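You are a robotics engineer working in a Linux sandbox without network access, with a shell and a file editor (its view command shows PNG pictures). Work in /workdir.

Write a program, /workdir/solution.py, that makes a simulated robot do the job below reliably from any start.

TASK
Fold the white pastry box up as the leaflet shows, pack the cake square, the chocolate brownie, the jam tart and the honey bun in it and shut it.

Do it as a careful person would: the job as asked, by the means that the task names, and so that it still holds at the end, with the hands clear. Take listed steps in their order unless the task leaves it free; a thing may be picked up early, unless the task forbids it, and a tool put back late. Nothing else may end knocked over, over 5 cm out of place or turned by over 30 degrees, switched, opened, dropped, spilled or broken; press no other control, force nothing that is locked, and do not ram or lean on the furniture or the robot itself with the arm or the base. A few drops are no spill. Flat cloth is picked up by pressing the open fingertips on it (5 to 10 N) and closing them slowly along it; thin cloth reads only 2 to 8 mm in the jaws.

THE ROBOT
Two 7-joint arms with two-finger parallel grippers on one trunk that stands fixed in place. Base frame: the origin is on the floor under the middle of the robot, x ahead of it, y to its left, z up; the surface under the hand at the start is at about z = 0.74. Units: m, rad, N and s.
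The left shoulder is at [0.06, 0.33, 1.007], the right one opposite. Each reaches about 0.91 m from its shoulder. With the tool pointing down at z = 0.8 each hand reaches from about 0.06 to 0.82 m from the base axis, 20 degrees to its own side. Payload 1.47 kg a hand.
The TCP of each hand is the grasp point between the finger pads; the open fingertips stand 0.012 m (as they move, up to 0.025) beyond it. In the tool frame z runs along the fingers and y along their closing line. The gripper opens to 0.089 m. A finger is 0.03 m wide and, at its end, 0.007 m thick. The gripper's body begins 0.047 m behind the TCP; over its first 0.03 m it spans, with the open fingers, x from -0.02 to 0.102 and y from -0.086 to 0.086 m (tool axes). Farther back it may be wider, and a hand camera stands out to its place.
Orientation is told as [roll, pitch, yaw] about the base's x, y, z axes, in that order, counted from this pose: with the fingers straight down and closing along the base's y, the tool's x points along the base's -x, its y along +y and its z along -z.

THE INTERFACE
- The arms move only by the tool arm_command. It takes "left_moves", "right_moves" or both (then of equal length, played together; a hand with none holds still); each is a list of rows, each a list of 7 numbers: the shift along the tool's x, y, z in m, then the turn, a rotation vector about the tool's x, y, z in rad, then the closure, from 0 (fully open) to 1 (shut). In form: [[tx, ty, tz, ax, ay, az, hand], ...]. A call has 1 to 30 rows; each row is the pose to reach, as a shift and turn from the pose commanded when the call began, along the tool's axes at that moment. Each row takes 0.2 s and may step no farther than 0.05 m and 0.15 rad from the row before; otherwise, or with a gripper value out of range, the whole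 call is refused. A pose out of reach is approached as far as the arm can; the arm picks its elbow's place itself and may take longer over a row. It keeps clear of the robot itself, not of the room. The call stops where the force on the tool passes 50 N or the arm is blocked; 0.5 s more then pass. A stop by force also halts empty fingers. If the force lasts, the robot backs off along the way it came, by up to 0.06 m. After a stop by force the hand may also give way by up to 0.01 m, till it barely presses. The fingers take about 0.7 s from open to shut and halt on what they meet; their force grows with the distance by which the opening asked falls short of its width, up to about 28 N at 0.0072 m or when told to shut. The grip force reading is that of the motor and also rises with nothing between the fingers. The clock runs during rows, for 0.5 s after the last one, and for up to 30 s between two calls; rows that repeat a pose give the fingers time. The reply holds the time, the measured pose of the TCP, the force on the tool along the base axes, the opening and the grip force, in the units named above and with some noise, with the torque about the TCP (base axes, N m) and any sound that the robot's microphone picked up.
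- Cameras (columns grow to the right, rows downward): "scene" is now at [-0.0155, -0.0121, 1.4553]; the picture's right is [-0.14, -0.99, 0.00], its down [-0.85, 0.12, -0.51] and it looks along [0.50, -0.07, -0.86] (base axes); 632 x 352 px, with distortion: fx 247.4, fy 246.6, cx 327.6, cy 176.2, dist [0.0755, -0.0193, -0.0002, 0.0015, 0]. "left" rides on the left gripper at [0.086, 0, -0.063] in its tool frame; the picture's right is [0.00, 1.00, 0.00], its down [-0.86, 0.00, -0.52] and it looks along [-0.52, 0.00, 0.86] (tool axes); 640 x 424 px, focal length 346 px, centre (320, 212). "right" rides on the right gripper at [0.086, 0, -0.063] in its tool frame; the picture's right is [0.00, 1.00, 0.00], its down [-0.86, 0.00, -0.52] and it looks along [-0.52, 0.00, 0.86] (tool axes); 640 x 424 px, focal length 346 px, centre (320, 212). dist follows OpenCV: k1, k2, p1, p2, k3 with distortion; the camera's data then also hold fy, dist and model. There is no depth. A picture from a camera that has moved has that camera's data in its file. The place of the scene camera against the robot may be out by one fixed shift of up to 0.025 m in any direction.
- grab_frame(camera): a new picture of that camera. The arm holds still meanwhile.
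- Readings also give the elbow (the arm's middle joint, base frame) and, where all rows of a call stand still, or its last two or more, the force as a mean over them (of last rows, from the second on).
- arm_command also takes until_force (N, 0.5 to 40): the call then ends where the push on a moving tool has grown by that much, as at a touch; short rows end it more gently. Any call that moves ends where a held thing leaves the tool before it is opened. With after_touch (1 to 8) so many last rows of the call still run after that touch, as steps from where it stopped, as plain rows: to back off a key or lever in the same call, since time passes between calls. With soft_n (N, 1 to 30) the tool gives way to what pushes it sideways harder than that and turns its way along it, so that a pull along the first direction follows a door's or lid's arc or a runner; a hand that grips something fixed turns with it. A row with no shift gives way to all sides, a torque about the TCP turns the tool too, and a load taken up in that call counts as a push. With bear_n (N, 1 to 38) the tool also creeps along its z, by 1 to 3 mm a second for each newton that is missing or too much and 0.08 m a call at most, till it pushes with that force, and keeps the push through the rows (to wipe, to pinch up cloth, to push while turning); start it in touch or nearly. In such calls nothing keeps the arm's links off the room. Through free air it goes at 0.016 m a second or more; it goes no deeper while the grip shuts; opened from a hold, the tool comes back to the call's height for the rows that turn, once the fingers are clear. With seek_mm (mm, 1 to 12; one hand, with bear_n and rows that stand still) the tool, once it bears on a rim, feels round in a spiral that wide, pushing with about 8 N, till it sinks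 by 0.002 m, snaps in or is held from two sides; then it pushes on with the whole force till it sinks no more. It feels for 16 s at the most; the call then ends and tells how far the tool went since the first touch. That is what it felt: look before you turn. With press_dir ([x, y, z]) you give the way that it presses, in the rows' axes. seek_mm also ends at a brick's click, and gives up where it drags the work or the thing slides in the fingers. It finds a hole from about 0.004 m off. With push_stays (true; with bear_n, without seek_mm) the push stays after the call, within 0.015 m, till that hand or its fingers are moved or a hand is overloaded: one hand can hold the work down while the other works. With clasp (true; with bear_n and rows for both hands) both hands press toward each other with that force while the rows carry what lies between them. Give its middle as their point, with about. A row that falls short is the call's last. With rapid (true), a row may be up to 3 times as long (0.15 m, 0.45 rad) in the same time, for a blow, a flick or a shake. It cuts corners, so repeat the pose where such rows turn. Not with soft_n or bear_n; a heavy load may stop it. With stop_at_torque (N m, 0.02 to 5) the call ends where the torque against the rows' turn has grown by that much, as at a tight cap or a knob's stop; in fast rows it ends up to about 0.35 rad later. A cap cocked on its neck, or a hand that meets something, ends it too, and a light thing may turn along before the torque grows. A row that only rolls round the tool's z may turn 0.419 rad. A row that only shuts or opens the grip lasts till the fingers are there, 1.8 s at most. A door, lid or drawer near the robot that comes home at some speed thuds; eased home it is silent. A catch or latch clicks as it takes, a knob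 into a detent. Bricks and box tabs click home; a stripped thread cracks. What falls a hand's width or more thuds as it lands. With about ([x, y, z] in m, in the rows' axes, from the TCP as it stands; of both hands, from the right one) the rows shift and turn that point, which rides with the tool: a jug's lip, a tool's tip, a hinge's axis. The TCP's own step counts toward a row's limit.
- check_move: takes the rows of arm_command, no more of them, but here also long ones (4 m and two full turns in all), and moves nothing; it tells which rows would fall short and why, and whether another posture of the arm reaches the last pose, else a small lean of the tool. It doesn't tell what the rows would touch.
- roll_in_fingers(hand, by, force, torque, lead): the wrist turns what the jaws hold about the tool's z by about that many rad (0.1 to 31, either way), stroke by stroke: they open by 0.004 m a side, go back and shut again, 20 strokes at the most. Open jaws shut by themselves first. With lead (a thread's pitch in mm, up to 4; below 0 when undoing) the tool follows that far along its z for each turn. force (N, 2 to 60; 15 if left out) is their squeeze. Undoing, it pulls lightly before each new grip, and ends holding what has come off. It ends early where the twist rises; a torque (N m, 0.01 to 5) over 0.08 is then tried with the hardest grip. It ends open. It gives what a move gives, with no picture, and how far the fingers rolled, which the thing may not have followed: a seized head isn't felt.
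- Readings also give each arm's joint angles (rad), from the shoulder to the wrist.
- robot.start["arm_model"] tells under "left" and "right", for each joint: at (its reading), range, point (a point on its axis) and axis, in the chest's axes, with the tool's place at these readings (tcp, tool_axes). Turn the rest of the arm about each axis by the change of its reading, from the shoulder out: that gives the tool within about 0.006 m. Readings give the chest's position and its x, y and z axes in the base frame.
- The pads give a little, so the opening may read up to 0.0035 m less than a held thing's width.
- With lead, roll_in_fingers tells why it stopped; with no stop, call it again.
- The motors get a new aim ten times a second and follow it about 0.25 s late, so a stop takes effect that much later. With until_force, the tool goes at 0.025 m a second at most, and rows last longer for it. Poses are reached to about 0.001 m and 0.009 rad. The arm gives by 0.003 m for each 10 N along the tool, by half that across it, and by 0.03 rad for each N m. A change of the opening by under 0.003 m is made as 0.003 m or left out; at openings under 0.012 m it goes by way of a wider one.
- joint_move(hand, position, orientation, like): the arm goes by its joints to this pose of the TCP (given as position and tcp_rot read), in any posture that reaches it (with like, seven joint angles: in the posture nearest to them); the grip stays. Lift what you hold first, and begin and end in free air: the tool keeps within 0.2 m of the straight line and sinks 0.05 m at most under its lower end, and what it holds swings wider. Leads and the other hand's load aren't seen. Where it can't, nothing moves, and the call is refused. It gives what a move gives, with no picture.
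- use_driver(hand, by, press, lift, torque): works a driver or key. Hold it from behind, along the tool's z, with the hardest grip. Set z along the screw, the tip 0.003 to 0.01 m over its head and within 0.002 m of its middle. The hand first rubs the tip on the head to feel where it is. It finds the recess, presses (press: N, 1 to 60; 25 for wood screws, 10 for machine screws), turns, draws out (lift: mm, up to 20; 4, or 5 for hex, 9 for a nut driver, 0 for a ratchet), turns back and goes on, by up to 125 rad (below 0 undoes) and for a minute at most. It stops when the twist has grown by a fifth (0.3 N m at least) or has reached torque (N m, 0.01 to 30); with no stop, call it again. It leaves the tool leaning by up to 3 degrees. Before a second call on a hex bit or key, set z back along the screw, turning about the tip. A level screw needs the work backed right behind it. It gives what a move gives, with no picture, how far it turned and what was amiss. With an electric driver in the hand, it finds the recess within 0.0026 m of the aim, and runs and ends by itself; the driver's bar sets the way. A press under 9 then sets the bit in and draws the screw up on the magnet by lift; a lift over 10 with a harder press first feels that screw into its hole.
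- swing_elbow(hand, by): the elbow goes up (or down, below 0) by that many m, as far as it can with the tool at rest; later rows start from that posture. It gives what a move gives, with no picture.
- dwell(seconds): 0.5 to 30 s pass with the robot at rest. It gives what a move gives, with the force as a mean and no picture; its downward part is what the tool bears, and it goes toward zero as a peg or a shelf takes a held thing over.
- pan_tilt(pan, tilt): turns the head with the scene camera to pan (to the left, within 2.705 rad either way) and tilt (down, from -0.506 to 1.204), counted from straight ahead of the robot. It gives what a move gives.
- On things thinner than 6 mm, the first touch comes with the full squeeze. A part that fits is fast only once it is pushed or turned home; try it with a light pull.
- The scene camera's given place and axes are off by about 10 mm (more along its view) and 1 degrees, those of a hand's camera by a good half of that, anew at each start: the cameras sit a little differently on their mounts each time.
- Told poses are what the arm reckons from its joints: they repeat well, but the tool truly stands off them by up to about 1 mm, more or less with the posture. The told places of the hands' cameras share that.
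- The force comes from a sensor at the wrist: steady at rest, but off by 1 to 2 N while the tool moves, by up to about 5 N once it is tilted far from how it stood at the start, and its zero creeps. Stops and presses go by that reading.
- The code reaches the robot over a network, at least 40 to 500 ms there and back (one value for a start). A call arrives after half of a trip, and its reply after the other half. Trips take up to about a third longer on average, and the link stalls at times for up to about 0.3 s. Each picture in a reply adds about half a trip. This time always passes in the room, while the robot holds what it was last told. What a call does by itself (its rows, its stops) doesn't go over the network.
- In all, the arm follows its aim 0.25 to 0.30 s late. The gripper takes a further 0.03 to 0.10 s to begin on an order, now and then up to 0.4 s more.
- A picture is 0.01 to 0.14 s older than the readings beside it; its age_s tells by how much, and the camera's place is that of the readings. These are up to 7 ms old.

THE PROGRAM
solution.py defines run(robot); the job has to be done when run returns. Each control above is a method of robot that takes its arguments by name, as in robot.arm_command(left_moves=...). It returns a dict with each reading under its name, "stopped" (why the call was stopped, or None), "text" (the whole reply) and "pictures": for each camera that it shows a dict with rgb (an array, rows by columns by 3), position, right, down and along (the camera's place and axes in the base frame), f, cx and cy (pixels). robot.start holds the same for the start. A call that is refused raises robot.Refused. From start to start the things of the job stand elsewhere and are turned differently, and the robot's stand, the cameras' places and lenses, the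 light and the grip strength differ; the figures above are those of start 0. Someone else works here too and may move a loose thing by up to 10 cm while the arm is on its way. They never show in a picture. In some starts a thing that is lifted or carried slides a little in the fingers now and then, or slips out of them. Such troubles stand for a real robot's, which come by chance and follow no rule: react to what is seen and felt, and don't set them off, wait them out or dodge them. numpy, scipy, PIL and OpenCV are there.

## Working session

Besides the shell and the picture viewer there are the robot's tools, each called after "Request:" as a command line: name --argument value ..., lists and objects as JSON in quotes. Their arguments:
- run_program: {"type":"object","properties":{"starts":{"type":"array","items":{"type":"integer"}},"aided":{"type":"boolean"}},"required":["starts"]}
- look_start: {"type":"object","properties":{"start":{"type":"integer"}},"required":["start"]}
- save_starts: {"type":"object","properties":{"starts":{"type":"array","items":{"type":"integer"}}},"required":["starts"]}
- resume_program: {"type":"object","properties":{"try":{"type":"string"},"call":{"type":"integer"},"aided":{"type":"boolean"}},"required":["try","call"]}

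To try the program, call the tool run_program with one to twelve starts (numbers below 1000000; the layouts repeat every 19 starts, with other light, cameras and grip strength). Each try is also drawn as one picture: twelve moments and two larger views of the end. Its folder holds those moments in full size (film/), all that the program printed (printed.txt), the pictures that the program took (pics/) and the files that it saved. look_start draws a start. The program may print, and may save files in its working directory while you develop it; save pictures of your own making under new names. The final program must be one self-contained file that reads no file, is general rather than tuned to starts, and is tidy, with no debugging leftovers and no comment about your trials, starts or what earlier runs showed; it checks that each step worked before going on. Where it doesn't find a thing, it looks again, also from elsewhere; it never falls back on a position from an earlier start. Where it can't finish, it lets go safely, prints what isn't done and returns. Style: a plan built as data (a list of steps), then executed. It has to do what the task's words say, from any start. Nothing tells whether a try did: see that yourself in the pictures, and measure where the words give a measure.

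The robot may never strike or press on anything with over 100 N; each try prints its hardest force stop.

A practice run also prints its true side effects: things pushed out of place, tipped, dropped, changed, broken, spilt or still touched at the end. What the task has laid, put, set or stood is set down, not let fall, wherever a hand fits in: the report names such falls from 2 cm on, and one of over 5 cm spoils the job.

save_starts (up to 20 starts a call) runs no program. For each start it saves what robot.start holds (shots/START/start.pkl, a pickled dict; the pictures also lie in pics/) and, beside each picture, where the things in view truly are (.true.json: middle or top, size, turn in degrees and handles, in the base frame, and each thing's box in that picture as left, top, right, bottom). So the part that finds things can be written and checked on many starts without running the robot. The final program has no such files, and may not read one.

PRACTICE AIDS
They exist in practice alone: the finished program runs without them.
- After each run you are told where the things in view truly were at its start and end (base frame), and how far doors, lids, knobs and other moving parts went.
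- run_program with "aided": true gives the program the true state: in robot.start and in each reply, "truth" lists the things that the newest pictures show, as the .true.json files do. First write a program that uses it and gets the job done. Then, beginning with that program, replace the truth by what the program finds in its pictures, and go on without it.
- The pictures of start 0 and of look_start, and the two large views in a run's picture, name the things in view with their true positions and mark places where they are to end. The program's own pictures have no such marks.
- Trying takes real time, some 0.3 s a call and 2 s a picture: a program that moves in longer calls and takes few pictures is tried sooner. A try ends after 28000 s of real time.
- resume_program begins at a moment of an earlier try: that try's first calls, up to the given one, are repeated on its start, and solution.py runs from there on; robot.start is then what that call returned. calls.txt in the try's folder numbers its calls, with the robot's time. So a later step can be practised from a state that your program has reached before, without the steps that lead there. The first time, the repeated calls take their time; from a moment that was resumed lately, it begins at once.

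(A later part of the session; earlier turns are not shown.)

View /workdir/runs/094_start154/film.png

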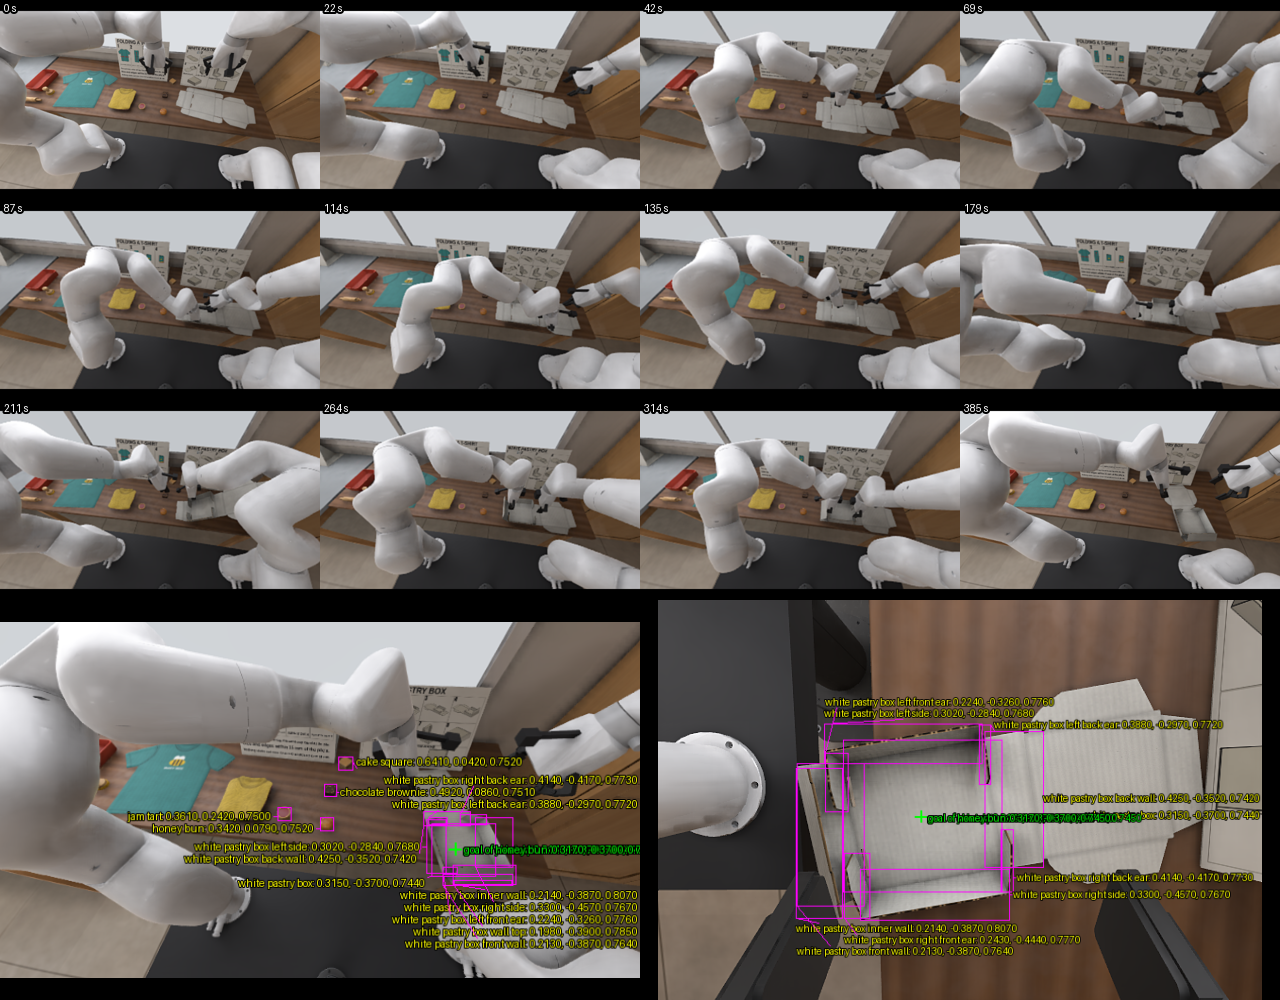

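View /workdir/runs/094_start155/film.png

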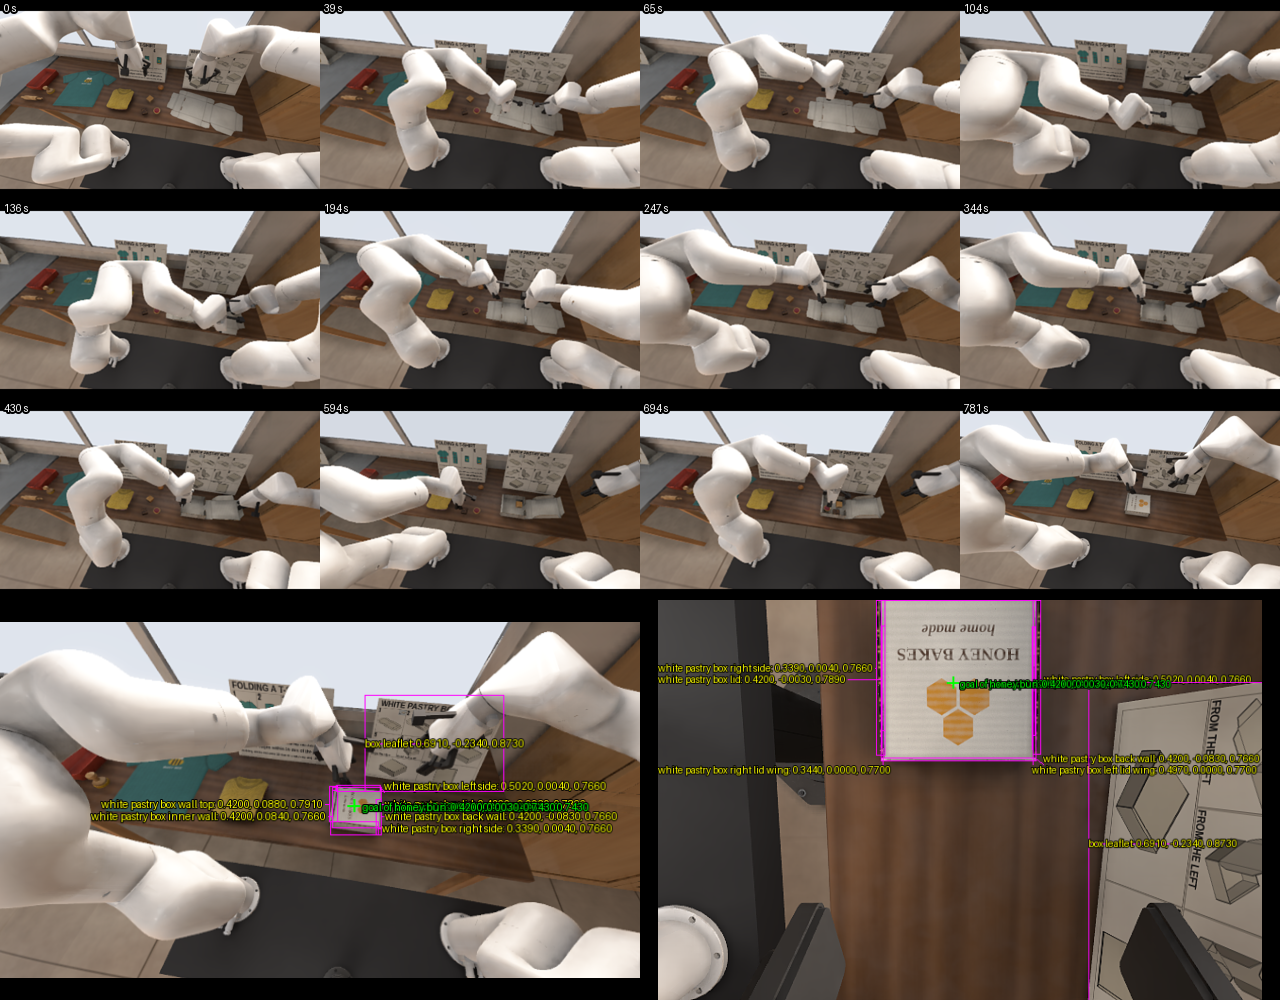

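```bash
cd /workdir; cat src/a_core.py
```

```text
"""Folds the pastry box, packs the four pastries into it and shuts it.

Lengths are in mm, with z counted from the table top; angles are in degrees. In the box's own
frame X points away from the robot and Y from the lid toward the front wall.
"""
import re
from collections import namedtuple
from contextlib import suppress

import cv2
import numpy as np
from scipy.ndimage import rank_filter, uniform_filter1d
from scipy.spatial.transform import Rotation

X, Y, UP = np.eye(3)
TABLE = 740.0 * UP
HANDS = ("left", "right")
OWN_SIDE = {"left": 1, "right": -1}
OPEN = 88.9
LEAST_PINCH = 1.2
CAMERA = np.array([86.0, 0, -63])
DOWN = np.diag([-1.0, 1.0, -1.0])
EASY_POSTURE = {"left": [0.4, 0.0, 0.4, 2.2, 0.4, 0.7, -1.1], "right": [0.5, -0.6, -0.6, 2.4, -0.1, 1.2, -1.5]}


class Failed(Exception):
    """A step did not have its effect."""


class OutOfReach(Failed):
    """An arm fell short of a pose."""


# ---------------------------------------------------------------------------------- geometry

def sin(deg):
    return np.sin(np.radians(deg))


def cos(deg):
    return np.cos(np.radians(deg))


def unit(v):
    return v / np.linalg.norm(v, axis=-1, keepdims=True)


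def turn(axis, deg):
    return cv2.Rodrigues(np.radians(deg) * np.asarray(axis, float))[0]


def turn_between(a, b):
    return Rotation.from_matrix(a.T @ b).as_rotvec()


def axes(along, camera):
    """The tool's axes, from the way its fingers point and the side that its camera is on."""
    z = unit(along)
    x = unit(camera - (camera @ z) * z)
    return np.column_stack([x, np.cross(z, x), z])


def upright(yaw):
    return turn(UP, yaw) @ DOWN


COMPASS = np.array([(cos(a), sin(a), 0) for a in range(0, 360, 10)]).T


def apart(a, b):
    """How far two convex point sets are apart, seen from above; below 0 if they overlap."""
    return ((a @ COMPASS).min(axis=0) - (b @ COMPASS).max(axis=0)).max()


def block(width, depth, height=0):
    """The corners of a block that is `width` along y and `depth` along x."""
    return np.array([(x * depth / 2, y * width / 2, z) for x in (-1, 1) for y in (-1, 1) for z in (0, height)])


def tip_reach(gap):
    """How far the fingertips stand beyond the TCP at this opening."""
    return np.sqrt(55.0 ** 2 - (35.5 - (OPEN - gap) / 2) ** 2) - 29.8


class Pose:
    """The TCP's place, the tool's axes and the opening asked of the jaws."""

    def __init__(self, p, R, gap):
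        self.p, self.R, self.gap = np.array(p, float), R, gap

    @property
    def tip(self):
        return self.p + tip_reach(self.gap) * self.R[:, 2]

    def opened(self, gap):
        return Pose(self.p, self.R, gap)

    def shifted(self, by):
        return Pose(self.p + by, self.R, self.gap)

    def raised(self, by):
        return self.shifted(by * UP)

    def toward(self, other, t):
        R = self.R @ Rotation.from_rotvec(t * turn_between(self.R, other.R)).as_matrix()
        return Pose(self.p + t * (other.p - self.p), R, self.gap + t * (other.gap - self.gap))


class Frame:
    """A place and a heading on the table."""

    def __init__(self, x, y, yaw):
        self.x, self.y, self.yaw = x, y, yaw
        self.origin, self.R = np.array([x, y, 0.0]), turn(UP, yaw)

    def at(self, p):
        return self.origin + np.asarray(p, float) @ self.R.T

    def local(self, p):
        return (p - self.origin) @ self.R

    def tip(self, p, R, gap=0, ask=None, pad=None, low=False):
        """The pose that brings the fingertips to p when they stand `gap` apart.

        With `pad` it is the tip of the finger on that side, with `low` the tips' lower corner.
        """
        point = np.array([0, 0, tip_reach(gap)])
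        if pad is not None:
            point[1] = np.sign(R[:, 1] @ pad) * gap / 2
        if low:
            point[0] = -15 * np.clip(10 * R[2, 0], -1, 1)
        return Pose(self.at(p - R @ point), self.R @ R, gap if ask is None else ask)

    def swung(self, pose, pivot, axis, deg):
        R, centre = turn(self.R @ axis, deg), self.at(pivot)
        return Pose(centre + R @ (pose.p - centre), R @ pose.R, pose.gap)


ROOM = Frame(0, 0, 0)


# -------------------------------------------------------------------------------------- arms

class Arms:
    """Moves the hands through lists of poses and keeps the newest readings."""

    def __init__(self, robot):
        self.robot, self.reply = robot, robot.start
        self.aim = {hand: self.pose(hand) for hand in HANDS}
        self.clicks = 0

    def pose(self, hand):
        R = Rotation.from_euler("xyz", self.reply[hand + "_tcp_rot"]).as_matrix() @ DOWN
        return Pose(1000 * np.array(self.reply[hand + "_position"]) - TABLE, R, self.gap(hand))

    def gap(self, hand):
        return 1000 * self.reply[hand + "_finger_gap"]

    def grip(self, hand):
        return self.reply[hand + "_gripper_force"]

    def load(self, hand):
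        """The upward force on a hand."""
        return self.reply[hand + "_contact_force"][2]

    def take_up(self, hand):
        """Counts the next rows from where the hand truly is."""
        pose = self.pose(hand)
        self.aim[hand] = Pose(pose.p, pose.R, self.aim[hand].gap)

    def rows(self, paths, step, twist):
        """Cuts the paths, which run in step with each other, into rows of a legal length."""
        rows = {hand: [] for hand in paths}
        at = self.aim
        for i in range(max(map(len, paths.values()))):
            to = {hand: path[min(i, len(path) - 1)] for hand, path in paths.items()}
            size = max(max(np.linalg.norm(to[hand].p - at[hand].p) / step,
                           np.linalg.norm(turn_between(at[hand].R, to[hand].R)) / twist) for hand in paths)
            count = max(1, int(np.ceil(size - 1e-6)))
            for hand in paths:
                rows[hand] += [at[hand].toward(to[hand], (k + 1) / count) for k in range(count)]
            at = to
        return rows

    def move(self, step=35, twist=0.12, options=None, on_slip=None, **paths):
        """Goes through the poses. A call also ends where a grip slackens; `on_slip` may then object to going on."""
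        rows = self.rows({h: p if isinstance(p, list) else [p] for h, p in paths.items()}, step, twist)
        while any(rows.values()):
            batch = {hand: poses[:30] for hand, poses in rows.items()}
            pinching = [hand for hand in HANDS if self.aim[hand].gap == 0 and self.gap(hand) > LEAST_PINCH and self.grip(hand) > 8]
            done = self.send(batch, options or {})
            for hand in pinching:
                if self.gap(hand) < LEAST_PINCH and not any(pose.gap for pose in batch.get(hand, [])[:done + 1]):
                    raise Failed("the card slipped out of the fingers")
            if self.reply["stopped"] and "held thing left" not in self.reply["text"]:
                raise Failed("the arm was stopped: " + str(self.reply["stopped"]))
            if "out of reach" in self.reply["text"]:
                raise OutOfReach("a pose was out of reach")
            rows = {hand: poses[done:] for hand, poses in rows.items()}
            if self.reply["stopped"]:
                rows = self.rows(rows, step, twist)
                if on_slip:
                    on_slip()

    def send(self, batch, options):
        """Plays one call's rows and tells how many of them are done."""
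        moves = {}
        for hand, poses in batch.items():
            aim = self.aim[hand]
            moves[hand + "_moves"] = [[*map(float, aim.R.T @ (q.p - aim.p) / 1000),
                                       *map(float, turn_between(aim.R, q.R)),
                                       float(np.clip(1 - q.gap / OPEN, 0, 1))] for q in poses]
        self.reply = self.robot.arm_command(**moves, **options)
        self.clicks += self.reply["text"].count("click")
        stop = re.search(r"stopped in row (\d+)", self.reply["text"])
        for hand, poses in batch.items():
            done = int(stop.group(1)) - 1 if stop else len(poses)
            self.aim[hand] = poses[min(done, len(poses) - 1)]
            if self.reply["stopped"] or options or "out of reach" in self.reply["text"]:
                self.take_up(hand)
        return done

    def travel(self, **goals):
        """Goes through free air, turning each wrist the way that its range allows, and sheds what offset a push has left."""
        ways = {hand: self.wrist_way(hand, goal) for hand, goal in goals.items()}
        if max(map(len, ways.values())) > 1:
            ways = {hand: way if len(way) > 1 else [self.aim[hand].toward(way[0], t) for t in (1 / 3, 2 / 3, 1)]
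                    for hand, way in ways.items()}
        self.move(step=45, twist=0.145, **ways)
        for hand in goals:
            if np.linalg.norm(self.pose(hand).p - self.aim[hand].p) > 2:
                self.take_up(hand)

    def wrist_way(self, hand, goal):
        def wrist(R):
            yaw = np.degrees(np.arctan2(-R[1, 0] - R[0, 1], R[1, 1] - R[0, 0]))
            return (OWN_SIDE[hand] * yaw + 45) % 360 - 45

        aim = self.aim[hand]
        first, last = wrist(aim.R), wrist(goal.R)
        first += 360 * round((np.degrees(self.reply[hand + "_joint angles"][6]) + 180 - first) / 360)
        if abs(last - first) < 120:
            return [goal]
        return [Pose(aim.p + t * (goal.p - aim.p), upright(OWN_SIDE[hand] * (first + t * (last - first))),
                     aim.gap + t * (goal.gap - aim.gap)) for t in (1 / 3, 2 / 3)] + [goal]

    def unwind(self, hand):
        """Brings an arm whose shoulder or wrist has wound up back to its easy posture; the tool ends where it is."""
        wound = np.abs(np.subtract(self.reply[hand + "_joint angles"], EASY_POSTURE[hand]))
        if wound[0] > 0.7 or wound[4] > 1.0:
            with suppress(self.robot.Refused):
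                self.reply = self.robot.joint_move(hand=hand, position=list(self.reply[hand + "_position"]),
                                                   orientation=list(self.reply[hand + "_tcp_rot"]), like=EASY_POSTURE[hand])
                self.take_up(hand)

    def bear(self, hand, force, rows=5, stays=True):
        """Presses straight down; with `stays` the push lasts while the other hand works."""
        aim = self.aim[hand]
        options = {"bear_n": force, "press_dir": [float(v) for v in aim.R.T @ -UP], "push_stays": stays}
        self.move(options=options, **{hand: [aim] * rows})

    def ease_off(self, hand, by=100):
        self.move(**{hand: self.aim[hand].raised(by)})
        self.take_up(hand)

    def let_go(self, hand):
        """Opens a hand a little and draws it back and up, clear of the box."""
        now = self.pose(hand)
        if now.tip[2] < 150 or self.grip(hand) > 5 and now.gap > 1:
            loose = now.opened(min(now.gap + 22, OPEN) if now.gap > 1 else 0)
            back = loose.shifted(25 * unit(UP - now.R[:, 2]))
            with suppress(Failed, self.robot.Refused):
                self.move(**{hand: [loose] * 3 + [back, back.raised(max(60, 150 - back.tip[2]))]})
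            self.take_up(hand)

    def recover(self):
        """After a mishap, gets both hands clear and both arms into a posture from which they can go on."""
        for hand in HANDS:
            self.let_go(hand)
        for hand in HANDS:
            self.unwind(hand)
```

```bash
cd /workdir && wc src/*.py; sed -n 1,420p src/c_job.py
```

```text
  281  1414 11278 src/a_core.py
  144  1075  8206 src/b2_things.py
  290  1856 14933 src/b_vision.py
  829  5218 40960 src/c_job.py
   71   471  3638 src/d_plan.py
   35   257  2063 src/dev.py
   76   590  4648 src/dev2.py
   23   202  1605 src/x_collect.py
   20   160  1328 src/x_drag.py
   17   130  1068 src/x_drop.py
    1     3    12 src/x_exp.py
   21   152  1278 src/x_squeeze.py
 1808 11528 91017 total

# ------------------------------------------------------------------------ what the robot knows

def slanted(hand, lean=0, out=X, slant=25):
    """Fingers down and closing along X, camera on top; the body slants to the hand's own side and leans toward `out`."""
    own = OWN_SIDE[hand] * Y
    return axes(-cos(slant) * (cos(lean) * UP + sin(lean) * out) - sin(slant) * own, -own)


def crosswise(lean=0, camera=X):
    """Fingers down and closing along Y; the body leans toward the front wall's side."""
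    return axes(-cos(lean) * UP - sin(lean) * Y, camera)


def viewpoint(frame, p, R, distance):
    """The pose from which a hand's camera looks at p."""
    eye = CAMERA + distance * np.array([-0.5185, 0, 0.855])
    return Pose(frame.at(p - R @ eye), frame.R @ R, OPEN)


LID_ANGLES = [{"back wall": wall, "lid": lid, "flap": 86 if wall + lid > 170 else 64}
              for wall in range(24, 92, 4) for lid in range(0, 96, 4)]


class Job:
    """The robot, and all that it has seen so far."""

    def __init__(self, robot):
        self.robot, self.arms = robot, Arms(robot)
        self.state = {panel.name: 0.0 for panel in PANELS[1:]}
        self.edge = self.leaflet = None
        self.places = {}

    @property
    def box(self):
        return Frame(self.state["x"], self.state["y"], self.state["yaw"])

    def outlines(self, but=None):
        return [self.places[pastry.name].at(pastry.corners) for pastry in PASTRIES if pastry is not but]

    def tray_place(self, x, y):
        """A place for the tray at x, and as near to y as the pastries on the table allow."""
        lane = abs(x - self.box.x) / 2 + 95
        in_the_way = [outline for outline in self.outlines() if np.abs(outline[:, 0] - (x + self.box.x) / 2).min() < lane]
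        return Frame(x, min([y] + [outline[:, 1].min() - 140 for outline in in_the_way]), 0)

    def view(self, camera):
        picture = self.robot.grab_frame(camera=camera)["pictures"][camera]
        return View(camera, picture, [self.arms.pose(hand) for hand in HANDS])

    def look(self, **viewpoints):
        """Pictures of the hands' cameras, from as near to these poses as the arms reach."""
        with suppress(OutOfReach):
            self.arms.travel(**viewpoints)
        return [self.view(hand) for hand in viewpoints]

    def look_down(self, shift=(0, 0), higher=0):
        """Pictures from above: the left hand's of the tray, the right hand's of its back and the lid."""
        over = Frame(max(self.box.x + shift[0], 330), self.box.y + shift[1], 0)
        lid_top = max(0, 212 * sin(self.state["back wall"]))
        self.arms.travel(left=viewpoint(over, (0, 70, 0), slanted("left"), 300 + higher),
                         right=viewpoint(over, (10, -140, 0), slanted("right"), 300 + higher + min(lid_top, 110)))
        for hand in HANDS:
            self.arms.unwind(hand)
        return [self.view(hand) for hand in HANDS]

    def measure(self, folds=()):
        """Finds the box and all its folds anew; those named may have fallen far short of their angles."""
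        for shift, higher in (((0, 0), 0), ((30, 30), 50), ((-20, -30), 90)):
            with suppress(Failed, self.robot.Refused):
                if self.fit(self.look_down(shift, higher), folds):
                    return
            self.arms.recover()
        raise Failed("the box is not to be made out")

    def angles_short_of(self, name):
        return [{name: angle} for angle in np.arange(-4, self.state[name] + 22, 4.0)]

    def fit(self, views, folds):
        leeway = {panel.name: 8 if panel.name in folds else 3 for panel in PANELS[1:]}
        leeway.update(x=6, y=6, yaw=3)
        best = (0, None)
        for spread, yaw_spread, pitch in ((16, 4, 4), (126, 27, 9)):
            state = search_place(views[0], self.state, (spread, spread), yaw_spread, pitch)
            state = refine(views, state, {name: leeway[name] for name in ("x", "y", "yaw")}, (8, 4))
            for _ in range(2 if folds else 1):
                for choices in [LID_ANGLES] if "lid" in folds else [self.angles_short_of(name) for name in folds]:
                    state = search_folds(views, state, choices)
                state = refine(views, state, leeway)
            found, expected = support(views, state)
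            best = max(best, (found / max(expected, 100), state), key=lambda b: b[0])
            if best[0] > 0.7:
                break
        if best[0] > 0.5:
            self.state = best[1]
        return best[0] > 0.5


# ------------------------------------------------------------------------------ getting ready

def find_blank(job):
    """Finds the blank roughly, with the head's camera."""
    job.state.update(x=420.0, y=-150.0, yaw=0.0)
    for attempt in range(3):
        view = job.view("scene")
        state = search_place(view, job.state, (190, 260), 45, 10)
        state = refine([view], state, {"x": 20, "y": 20, "yaw": 5, ("scene", "along"): 25}, (4, 3, 2))
        found, expected = support([view], state)
        if found > 0.5 * max(expected, 200):
            job.state = state
            return
        job.arms.travel(left=Pose((400, 300, 330), upright(0), OPEN), right=Pose((330, -480, 400), upright(0), OPEN))
        job.robot.pan_tilt(pan=-0.35 * attempt, tilt=1.0)
    raise Failed("no blank is in sight")


def survey(job):
    """Looks at the blank from three sides, which tells how the hands' cameras sit, and at the table round it."""
    find_blank(job)
    x = np.clip(job.box.x - 30, 340, 440)
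    within_left_reach = np.interp(x, (340, 440), (-280, -205))
    over, views = Frame(x, max(job.box.y, within_left_reach), 0), []
    for yaw in (270, 180, 90):
        views += job.look(**{hand: viewpoint(over, (0, y, 0), slanted(hand) if yaw == 90 else upright(OWN_SIDE[hand] * yaw), 330)
                             for hand, y in (("left", 60), ("right", -170))})
    leeway = {(hand, part): 0.7 if i < 3 else 6 for hand in HANDS for i, part in enumerate(MOUNT)}
    state = search_place(views[-2], job.state, (126, 126), 18, 9)
    state = refine(views, state, {"x": 10, "y": 10, "yaw": 3, **leeway}, (18, 14, 10, 7, 5, 3, 3, 2))
    if min(found / max(expected, 50) for found, expected in (support([view], state) for view in views)) < 0.55:
        raise Failed("the pictures of the blank do not agree")
    job.state, box = state, Frame(state["x"], state["y"], 0)
    beside = job.look(left=viewpoint(over, (20, 300, 0), slanted("left"), 400))
    job.edge, seen = find_wood_edge(views + beside, state, np.arange(170, box.x - 60), box.y + np.arange(-420, 440, 8), True)
    if seen < 25:
        raise Failed("the table's front edge is not in sight")
    leaflet, seen = find_wood_edge(views[4:], state, box.x + np.arange(110, 330), box.y + np.arange(-200, 100, 8), False)
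    job.leaflet = leaflet if seen > 60 else Frame(job.edge.x + 300, box.y, 0)


def list_pastries(job, wanted=PASTRIES):
    """Looks over the table beside the box until these pastries are found."""
    missing = list(wanted)
    for x, y, distance in ((170, 300, 400), (120, 420, 400), (300, 380, 400), (280, 200, 400), (120, 180, 340), (150, 20, 400),
                           (240, 280, 320), (100, 330, 320)):
        view, = job.look(left=viewpoint(ROOM, (job.edge.x + x, job.box.y + y, 0), slanted("left"), distance))
        for pastry in list(missing):
            place = find_pastry(view, job.state, pastry, np.arange(job.edge.x + 10, 720, 2), np.arange(-450, 480, 2))
            if place:
                job.places[pastry.name] = place
                missing.remove(pastry)
        if not missing:
            return
    raise Failed("not in sight: " + ", ".join(pastry.name for pastry in missing))


OVERHANG = 15


def way_to(start, goal, t):
    """The blank's place on its way; it moves sideways first, which takes it away from the pastries."""
    sideways = 1 - (1 - t) ** 3 if goal.y < start.y else t
    return Frame(start.x + t * (goal.x - start.x), start.y + sideways * (goal.y - start.y),
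                 start.yaw + t * (goal.yaw - start.yaw))


def folding_place(job):
    """At the table's edge, and as far to the right as it takes to keep the flaps off the pastries."""
    def room(frame, margin):
        return min(apart(frame.at(part), outline) for outline in job.outlines()
                   for part in (block(384, 160), block(284 + 2 * margin, 262 + 2 * margin)))

    def merit(y):
        goal = Frame(*job.edge.at((131 - OVERHANG, y - job.edge.y, 0))[:2], job.edge.yaw)
        on_the_way = min(room(way_to(job.box, goal, t), 0) for t in np.linspace(0.2, 1, 9))
        return min(room(goal, 15), on_the_way + 5, 16) - 0.01 * abs(y - liked), goal

    liked = np.clip(job.box.y, -220, -60)
    return max(map(merit, np.arange(liked, max(liked - 150, -295), -5)), key=lambda m: m[0])[1]


def drag_to_edge(job):
    """Slides the blank under two fingertips till its near side stands out over the table's edge."""
    goal, arms, spots, lead = folding_place(job), job.arms, np.array([(35, 60, 0), (35, -220, 0)]), 1.35

    def tips(*stops):
        return {hand: [frame.tip(spot + z * UP, slanted(hand, slant=3)) for frame, z in stops] for hand, spot in zip(HANDS, spots)}

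    job.measure()
    for _ in range(6):
        start = job.box
        off = goal.local(start.origin)
        if abs(off[0]) < 3.2 and abs(off[1]) < 10 and abs(start.yaw - goal.yaw) < 1.8:
            return
        beyond = Frame(*(start.origin + lead * (goal.origin - start.origin))[:2], start.yaw + lead * (goal.yaw - start.yaw))
        frames = [way_to(start, beyond, t) for t in np.linspace(0, 1, 6)]
        arms.travel(**{hand: path[0] for hand, path in tips((start, 100)).items()})
        arms.move(**tips((start, 30), (start, 12), (start, 7)))
        arms.move(step=20, options={"bear_n": 6}, **tips(*((frame, 7) for frame in [start] * 5 + frames + [beyond] * 2)))
        arms.move(**tips((beyond, 20), (beyond, 100)))
        job.state.update(x=goal.x, y=goal.y, yaw=goal.yaw)
        job.measure()
        asked, made = (frame.at(spots) - start.at(spots) for frame in (beyond, job.box))
        lead = 1 / np.clip((asked * made).sum() / (asked * asked).sum(), 0.33, 0.8)
    raise Failed("the blank does not come to the table's edge")


# ----------------------------------------------------------------------------- sides and ears

FRONT_HINGE = np.array([0, 86.6, CARD / 2])
BACK_HINGE = np.array([0, -86.5, CARD / 2])
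END = {"far": X, "near": -X}
STEEP = axes(-cos(3) * UP + sin(3) * Y, -Y)


def hold_down(job, hand, xy, R, force=20):
    """Pins the card to the table with shut fingertips, till the hand is moved again."""
    job.arms.travel(**{hand: job.box.tip((*xy, 100), R, low=True)})
    job.arms.move(**{hand: [job.box.tip((*xy, z), R, low=True) for z in (20, 6)]})
    job.arms.bear(hand, force)


def stand_by(job, hand):
    job.arms.travel(**{hand: job.box.tip((30, 260, 170) if hand == "left" else (60, -230, 200), slanted(hand))})


def check_pinch(job, hand, what):
    if not LEAST_PINCH < job.arms.gap(hand) < 16:
        raise Failed(what + " is not between the fingers")


def raise_near_side(job):
    """Lifts the overhanging edge against the pinned far side, which creases that one, then bends the near side over."""
    box, arms = job.box, job.arms

    def under(angle, bite, lean=12, gap=80, depth=11):
        R = slanted("left", lean, -X)
        edge = np.array([81.5, 30, 0]) + (212.5 - bite) * (sin(angle) * UP - cos(angle) * X)
        return box.tip(edge + depth * (sin(lean) * X - cos(lean) * UP), R, gap, pad=-X)

    def pinch(angle, lean, r=22, gap=3, ask=0):
        hinge = np.array([83.5, 30, CARD / 2]) + 163 * (sin(angle) * UP - cos(angle) * X)
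        return job.box.tip(hinge + r * (cos(lean) * UP - sin(lean) * X), slanted("left", lean, -X), gap, ask)

    arms.travel(left=under(0, -6).raised(100))
    hold_down(job, "right", (106, -25), slanted("right", 14))
    arms.move(left=[under(0, -6).raised(20), under(0, -6), under(0, -6), under(0, 0), under(0, 4), under(0, 5), under(8, 6),
                    under(16, 7, gap=70), under(25, 8, gap=60), under(35, 8, gap=50), under(45, 8, 15, 40),
                    under(55, 7, 18, 30, 14), under(63, 5, 22, 24, 22)])
    arms.move(left=[pinch(63, 24, gap=12, ask=12)] + [pinch(63, 24)] * 3)
    check_pinch(job, "left", "the near side")
    pin = arms.aim["right"]
    arms.move(left=[pinch(*a) for a in ((50, 20), (38, 15), (25, 10), (12, 5), (0, 0), (0, -10))],
              right=[pin.raised(z) for z in (1, 6, 24, 66, 106)] + [pin.shifted(box.R @ (-16, -165, 136))])
    arms.take_up("right")
    arms.move(left=[pinch(0, -48)] * 8)
    clear_of_right_arm = np.interp(box.y, (-280, -230), (348, 320))
    job.state["x"] += max(0, min(clear_of_right_arm - box.x, -job.leaflet.local(box.origin)[0] - 190))
    arms.move(left=[pinch(0, 10)] * 2 + [pinch(0, 10, r, gap, gap) for r, gap in ((22, 30), (22, 40), (22, 40), (100, 40))])


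def raise_far_side(job):
    """Hooks the side's raised edge and sweeps it well past upright, as it springs back by half."""
    box, arms = job.box, job.arms
    first = np.clip(job.state["far side"], 16, 24)
    depth, slope = 49.5 * sin(first) - 8, np.interp(job.leaflet.local(box.origin)[0], (-215, -182), (30, 18))

    def outside(angle, r):
        return (81.5, -25, CARD / 2) + r * (cos(angle) * X + sin(angle) * UP) + CARD / 2 * (sin(angle) * X - cos(angle) * UP)

    def hook(angle, bite, lean=slope, gap=50):
        R = slanted("right", lean)
        return box.tip(outside(angle, 49.5 - bite) - depth * (sin(lean) * X + cos(lean) * UP), R, gap, pad=X)

    def face(angle, gap=28):
        return box.tip(outside(angle, 41.5), slanted("right"), gap, pad=X, low=True)

    lift = [hook(first, 4), hook(38, 4, gap=45), hook(52, 4, slope - 4, 40), hook(66, 4, 11, 35), hook(80, 4, 5, 30)]
    over = [face(angle) for angle in np.linspace(100, 152, 5)]
    ready = box.tip((138, -25, 9), slanted("right", slope - 10), 56, pad=X)
    arms.travel(right=ready.raised(80))
    hold_down(job, "left", (-48, 50), slanted("left"))
    arms.move(step=20, right=[ready.raised(20), ready, ready, hook(first, -4)] + lift + over + over[-1:] * 8)
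    arms.move(step=20, right=over[::-1] + [face(75, 35), face(75, 35).raised(70)])
    arms.ease_off("left")


def fold_ear(job, end, way, hand):
    """Pushes an ear round with shut fingers, then squeezes it flat on its side so that it stays square."""
    box, arms, R, sx, z = job.box, job.arms, slanted(hand), END[end][0], 25
    shaft = (50 - z) / -R[2, 2]
    outline = np.array([R @ (15 * a, b * half, -back) for a in (-1, 1) for b in (-1, 1)
                        for back, half in ((0, 4), (shaft, 11))])[:, :2]
    lead = -(outline[:, 1] * way).min()

    def push(angle, off=0):
        along, normal = np.array([-sx * sin(angle), way * cos(angle)]), np.array([sx * cos(angle), way * sin(angle)])
        depth = outline @ normal
        touch = np.average(outline, axis=0, weights=np.exp((depth.min() - depth) / 2))
        p = np.array([85 * sx, 83.2 * way]) + (38 - touch @ along) * along + (CARD / 2 + off - depth.min()) * normal
        return box.tip((*p, z), R)

    def astride(x, beyond, gap, ask=None):
        return box.tip((sx * x, way * (83.2 + beyond + lead), z), R, gap, ask)

    ready = push(10, 14 + 49 * cos(job.state[end + " side"]))
    arms.travel(**{hand: ready.raised(60)})
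    arms.move(step=20, **{hand: [ready] + [push(angle) for angle in np.linspace(10, 115, 7)]
                          + [astride(50, 15, 0), astride(52, 42, 0)]})
    arms.move(step=20, **{hand: [astride(68, 42, 30)] + [astride(85, 42, 58)] * 2
                          + [astride(85, -28, 58), astride(84, -33, 40), astride(83, -36, 20)] + [astride(82, -36, 6, 0)] * 3})
    arms.move(step=30, **{hand: [astride(84, -33, 40)] + [astride(85, -28, 58)] * 2
                          + [astride(85, 20, 58), astride(85, 20, 58).raised(60)]})


def fold_near_back_ear(job):
    hold_down(job, "right", (45, -235), slanted("right"))
    fold_ear(job, "near", -1, "left")
    job.arms.ease_off("right")


def fold_far_back_ear(job):
    hold_down(job, "left", (0, 55 if job.state["front wall"] < 10 else 35), slanted("left"))
    fold_ear(job, "far", -1, "right")
    job.arms.ease_off("left")


def fold_front_ear(job, end):
    job.arms.travel(left=job.box.tip((100 * END[end][0], 170, 110), slanted("left")))
    hold_down(job, "right", (0, -62), STEEP)
    fold_ear(job, end, 1, "left")
    job.arms.ease_off("right")


# ------------------------------------------------------------------------ front and back walls

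def spoke(angle):
    return cos(angle) * Y + sin(angle) * UP


def pitch_tray(job, grip, hinge, angles):
    """Takes the tray by its far side and tips it over a hinge, which the table then creases."""
    box, arms = job.box, job.arms
    arms.travel(right=grip(40, 40).raised(65))
    arms.move(right=[grip(40, 40), grip(15, 15)] + [grip(3, 0)] * 3)
    check_pinch(job, "right", "the far side")
    tipped = [box.swung(grip(3, 0), hinge, X, angle).raised(1) for angle in (0, *angles)]
    arms.move(right=tipped[1:] + tipped[-1:] * 2)
    arms.move(right=tipped[-2::-1] + [grip(30, 30), grip(40, 40), grip(40, 40), grip(40, 40).raised(68)])


def crease_front_wall(job):
    def grip(gap, ask):
        return job.box.tip((82.3, 50, 23.5), slanted("right", 2), gap, ask)

    stand_by(job, "left")
    pitch_tray(job, grip, FRONT_HINGE, (-8, -16, -24, -32, -42))


def refold_back_ears(job):
    """An ear that has been pushed out is in the back wall's way."""
    for fold in (fold_near_back_ear, fold_far_back_ear):
        fold(job)
        job.measure()


def crease_back_wall(job):
    def grip(gap, ask):
        return job.box.tip((81.5, 5, 24), axes(-spoke(45), -Y), gap, ask)

    job.arms.travel(left=job.box.tip((-40, 330, 200), slanted("left")))
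    pitch_tray(job, grip, BACK_HINGE, (15, 30, 45, 60, 75, 90, 96))


def raise_front_wall(job):
    """Hooks the front flap up, pinches it at the wall's top and bends the inner wall inward."""
    box, arms, first = job.box, job.arms, job.state["front wall"]

    def hook(angle, bite, lean, gap, depth=12):
        R = crosswise(lean)
        return box.tip(FRONT_HINGE + (102 - bite) * spoke(angle) + depth * R[:, 2], R, gap, pad=Y)

    def pinch(wall, inner, gap=3, ask=0, r=-1):
        return job.box.tip(FRONT_HINGE + 49.2 * spoke(wall) + r * spoke(inner), crosswise(90 - inner), gap, ask)

    start = hook(first, -9, 22, 50)
    arms.travel(left=start.raised(80))
    hold_down(job, "right", (0, -59), STEEP, 22)
    lift = [(25, 3, 22, 50), (35, 3, 22, 45), (45, 3, 25, 40), (55, 4, 25, 35, 14), (65, 4, 22, 26, 22)]
    arms.move(step=20, left=[start.raised(20), start, start, hook(first, 3, 22, 50)] + [hook(*a) for a in lift if a[0] > first]
              + [pinch(75, 72, 20, 20, 20), pinch(82, 80, 14, 14), pinch(82, 82, 12, 12)] + [pinch(82, 82)] * 3)
    check_pinch(job, "left", "the front wall")
    arms.move(left=[pinch(96, 96)] * 3)
    arms.ease_off("right", 80)
    nearer = job.tray_place(min(box.x, max(380, job.edge.x + 75)), max(box.y, -180))
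    job.state.update(x=nearer.x, y=nearer.y, yaw=min(box.yaw, np.interp(nearer.y, (-215, -180), (-6, 0))))
    arms.move(left=pinch(92, 94), right=job.box.tip((60, -270, 150), axes(-UP, -Y)))
    arms.move(left=[pinch(70, 96), pinch(50, 100), pinch(42, 120)] + [pinch(36, 140)] * 3)
    arms.move(left=[pinch(48, 115), pinch(50, 100), pinch(50, 100, 30, 30)] + [pinch(50, 100, 40, 40)] * 2
              + [pinch(50, 100, 40, 40, 90)])


def on_back_ears(box, higher):
    return box.tip((0, -83, 49.5 + higher), axes(-UP, -Y), OPEN)


def brace_sides(job):
    """Draws the sides upright by their front ears, then stands the open right fingers on the back ears to keep them so."""
    box, arms = job.box, job.arms

    def ear_top(end, t):
        side = job.state[end + " side"] + t * (92 - job.state[end + " side"])
        up, inward = cos(side) * END[end] + sin(side) * UP, cos(side) * UP - sin(side) * END[end]
        return 81.5 * END[end] + 83 * Y + CARD / 2 * UP + 40.5 * up + 51 * inward

    def on_front_ears(t, higher):
        far, near = ear_top("far", t), ear_top("near", t)
        return box.tip((far + near) / 2 + higher * UP, axes(np.cross(Y, far - near), Y), min(88.5, far[0] - near[0]))

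    arms.travel(left=on_front_ears(0, 70), right=on_back_ears(box, 70))
    arms.move(left=on_front_ears(0, 12), right=on_back_ears(box, 20))
```

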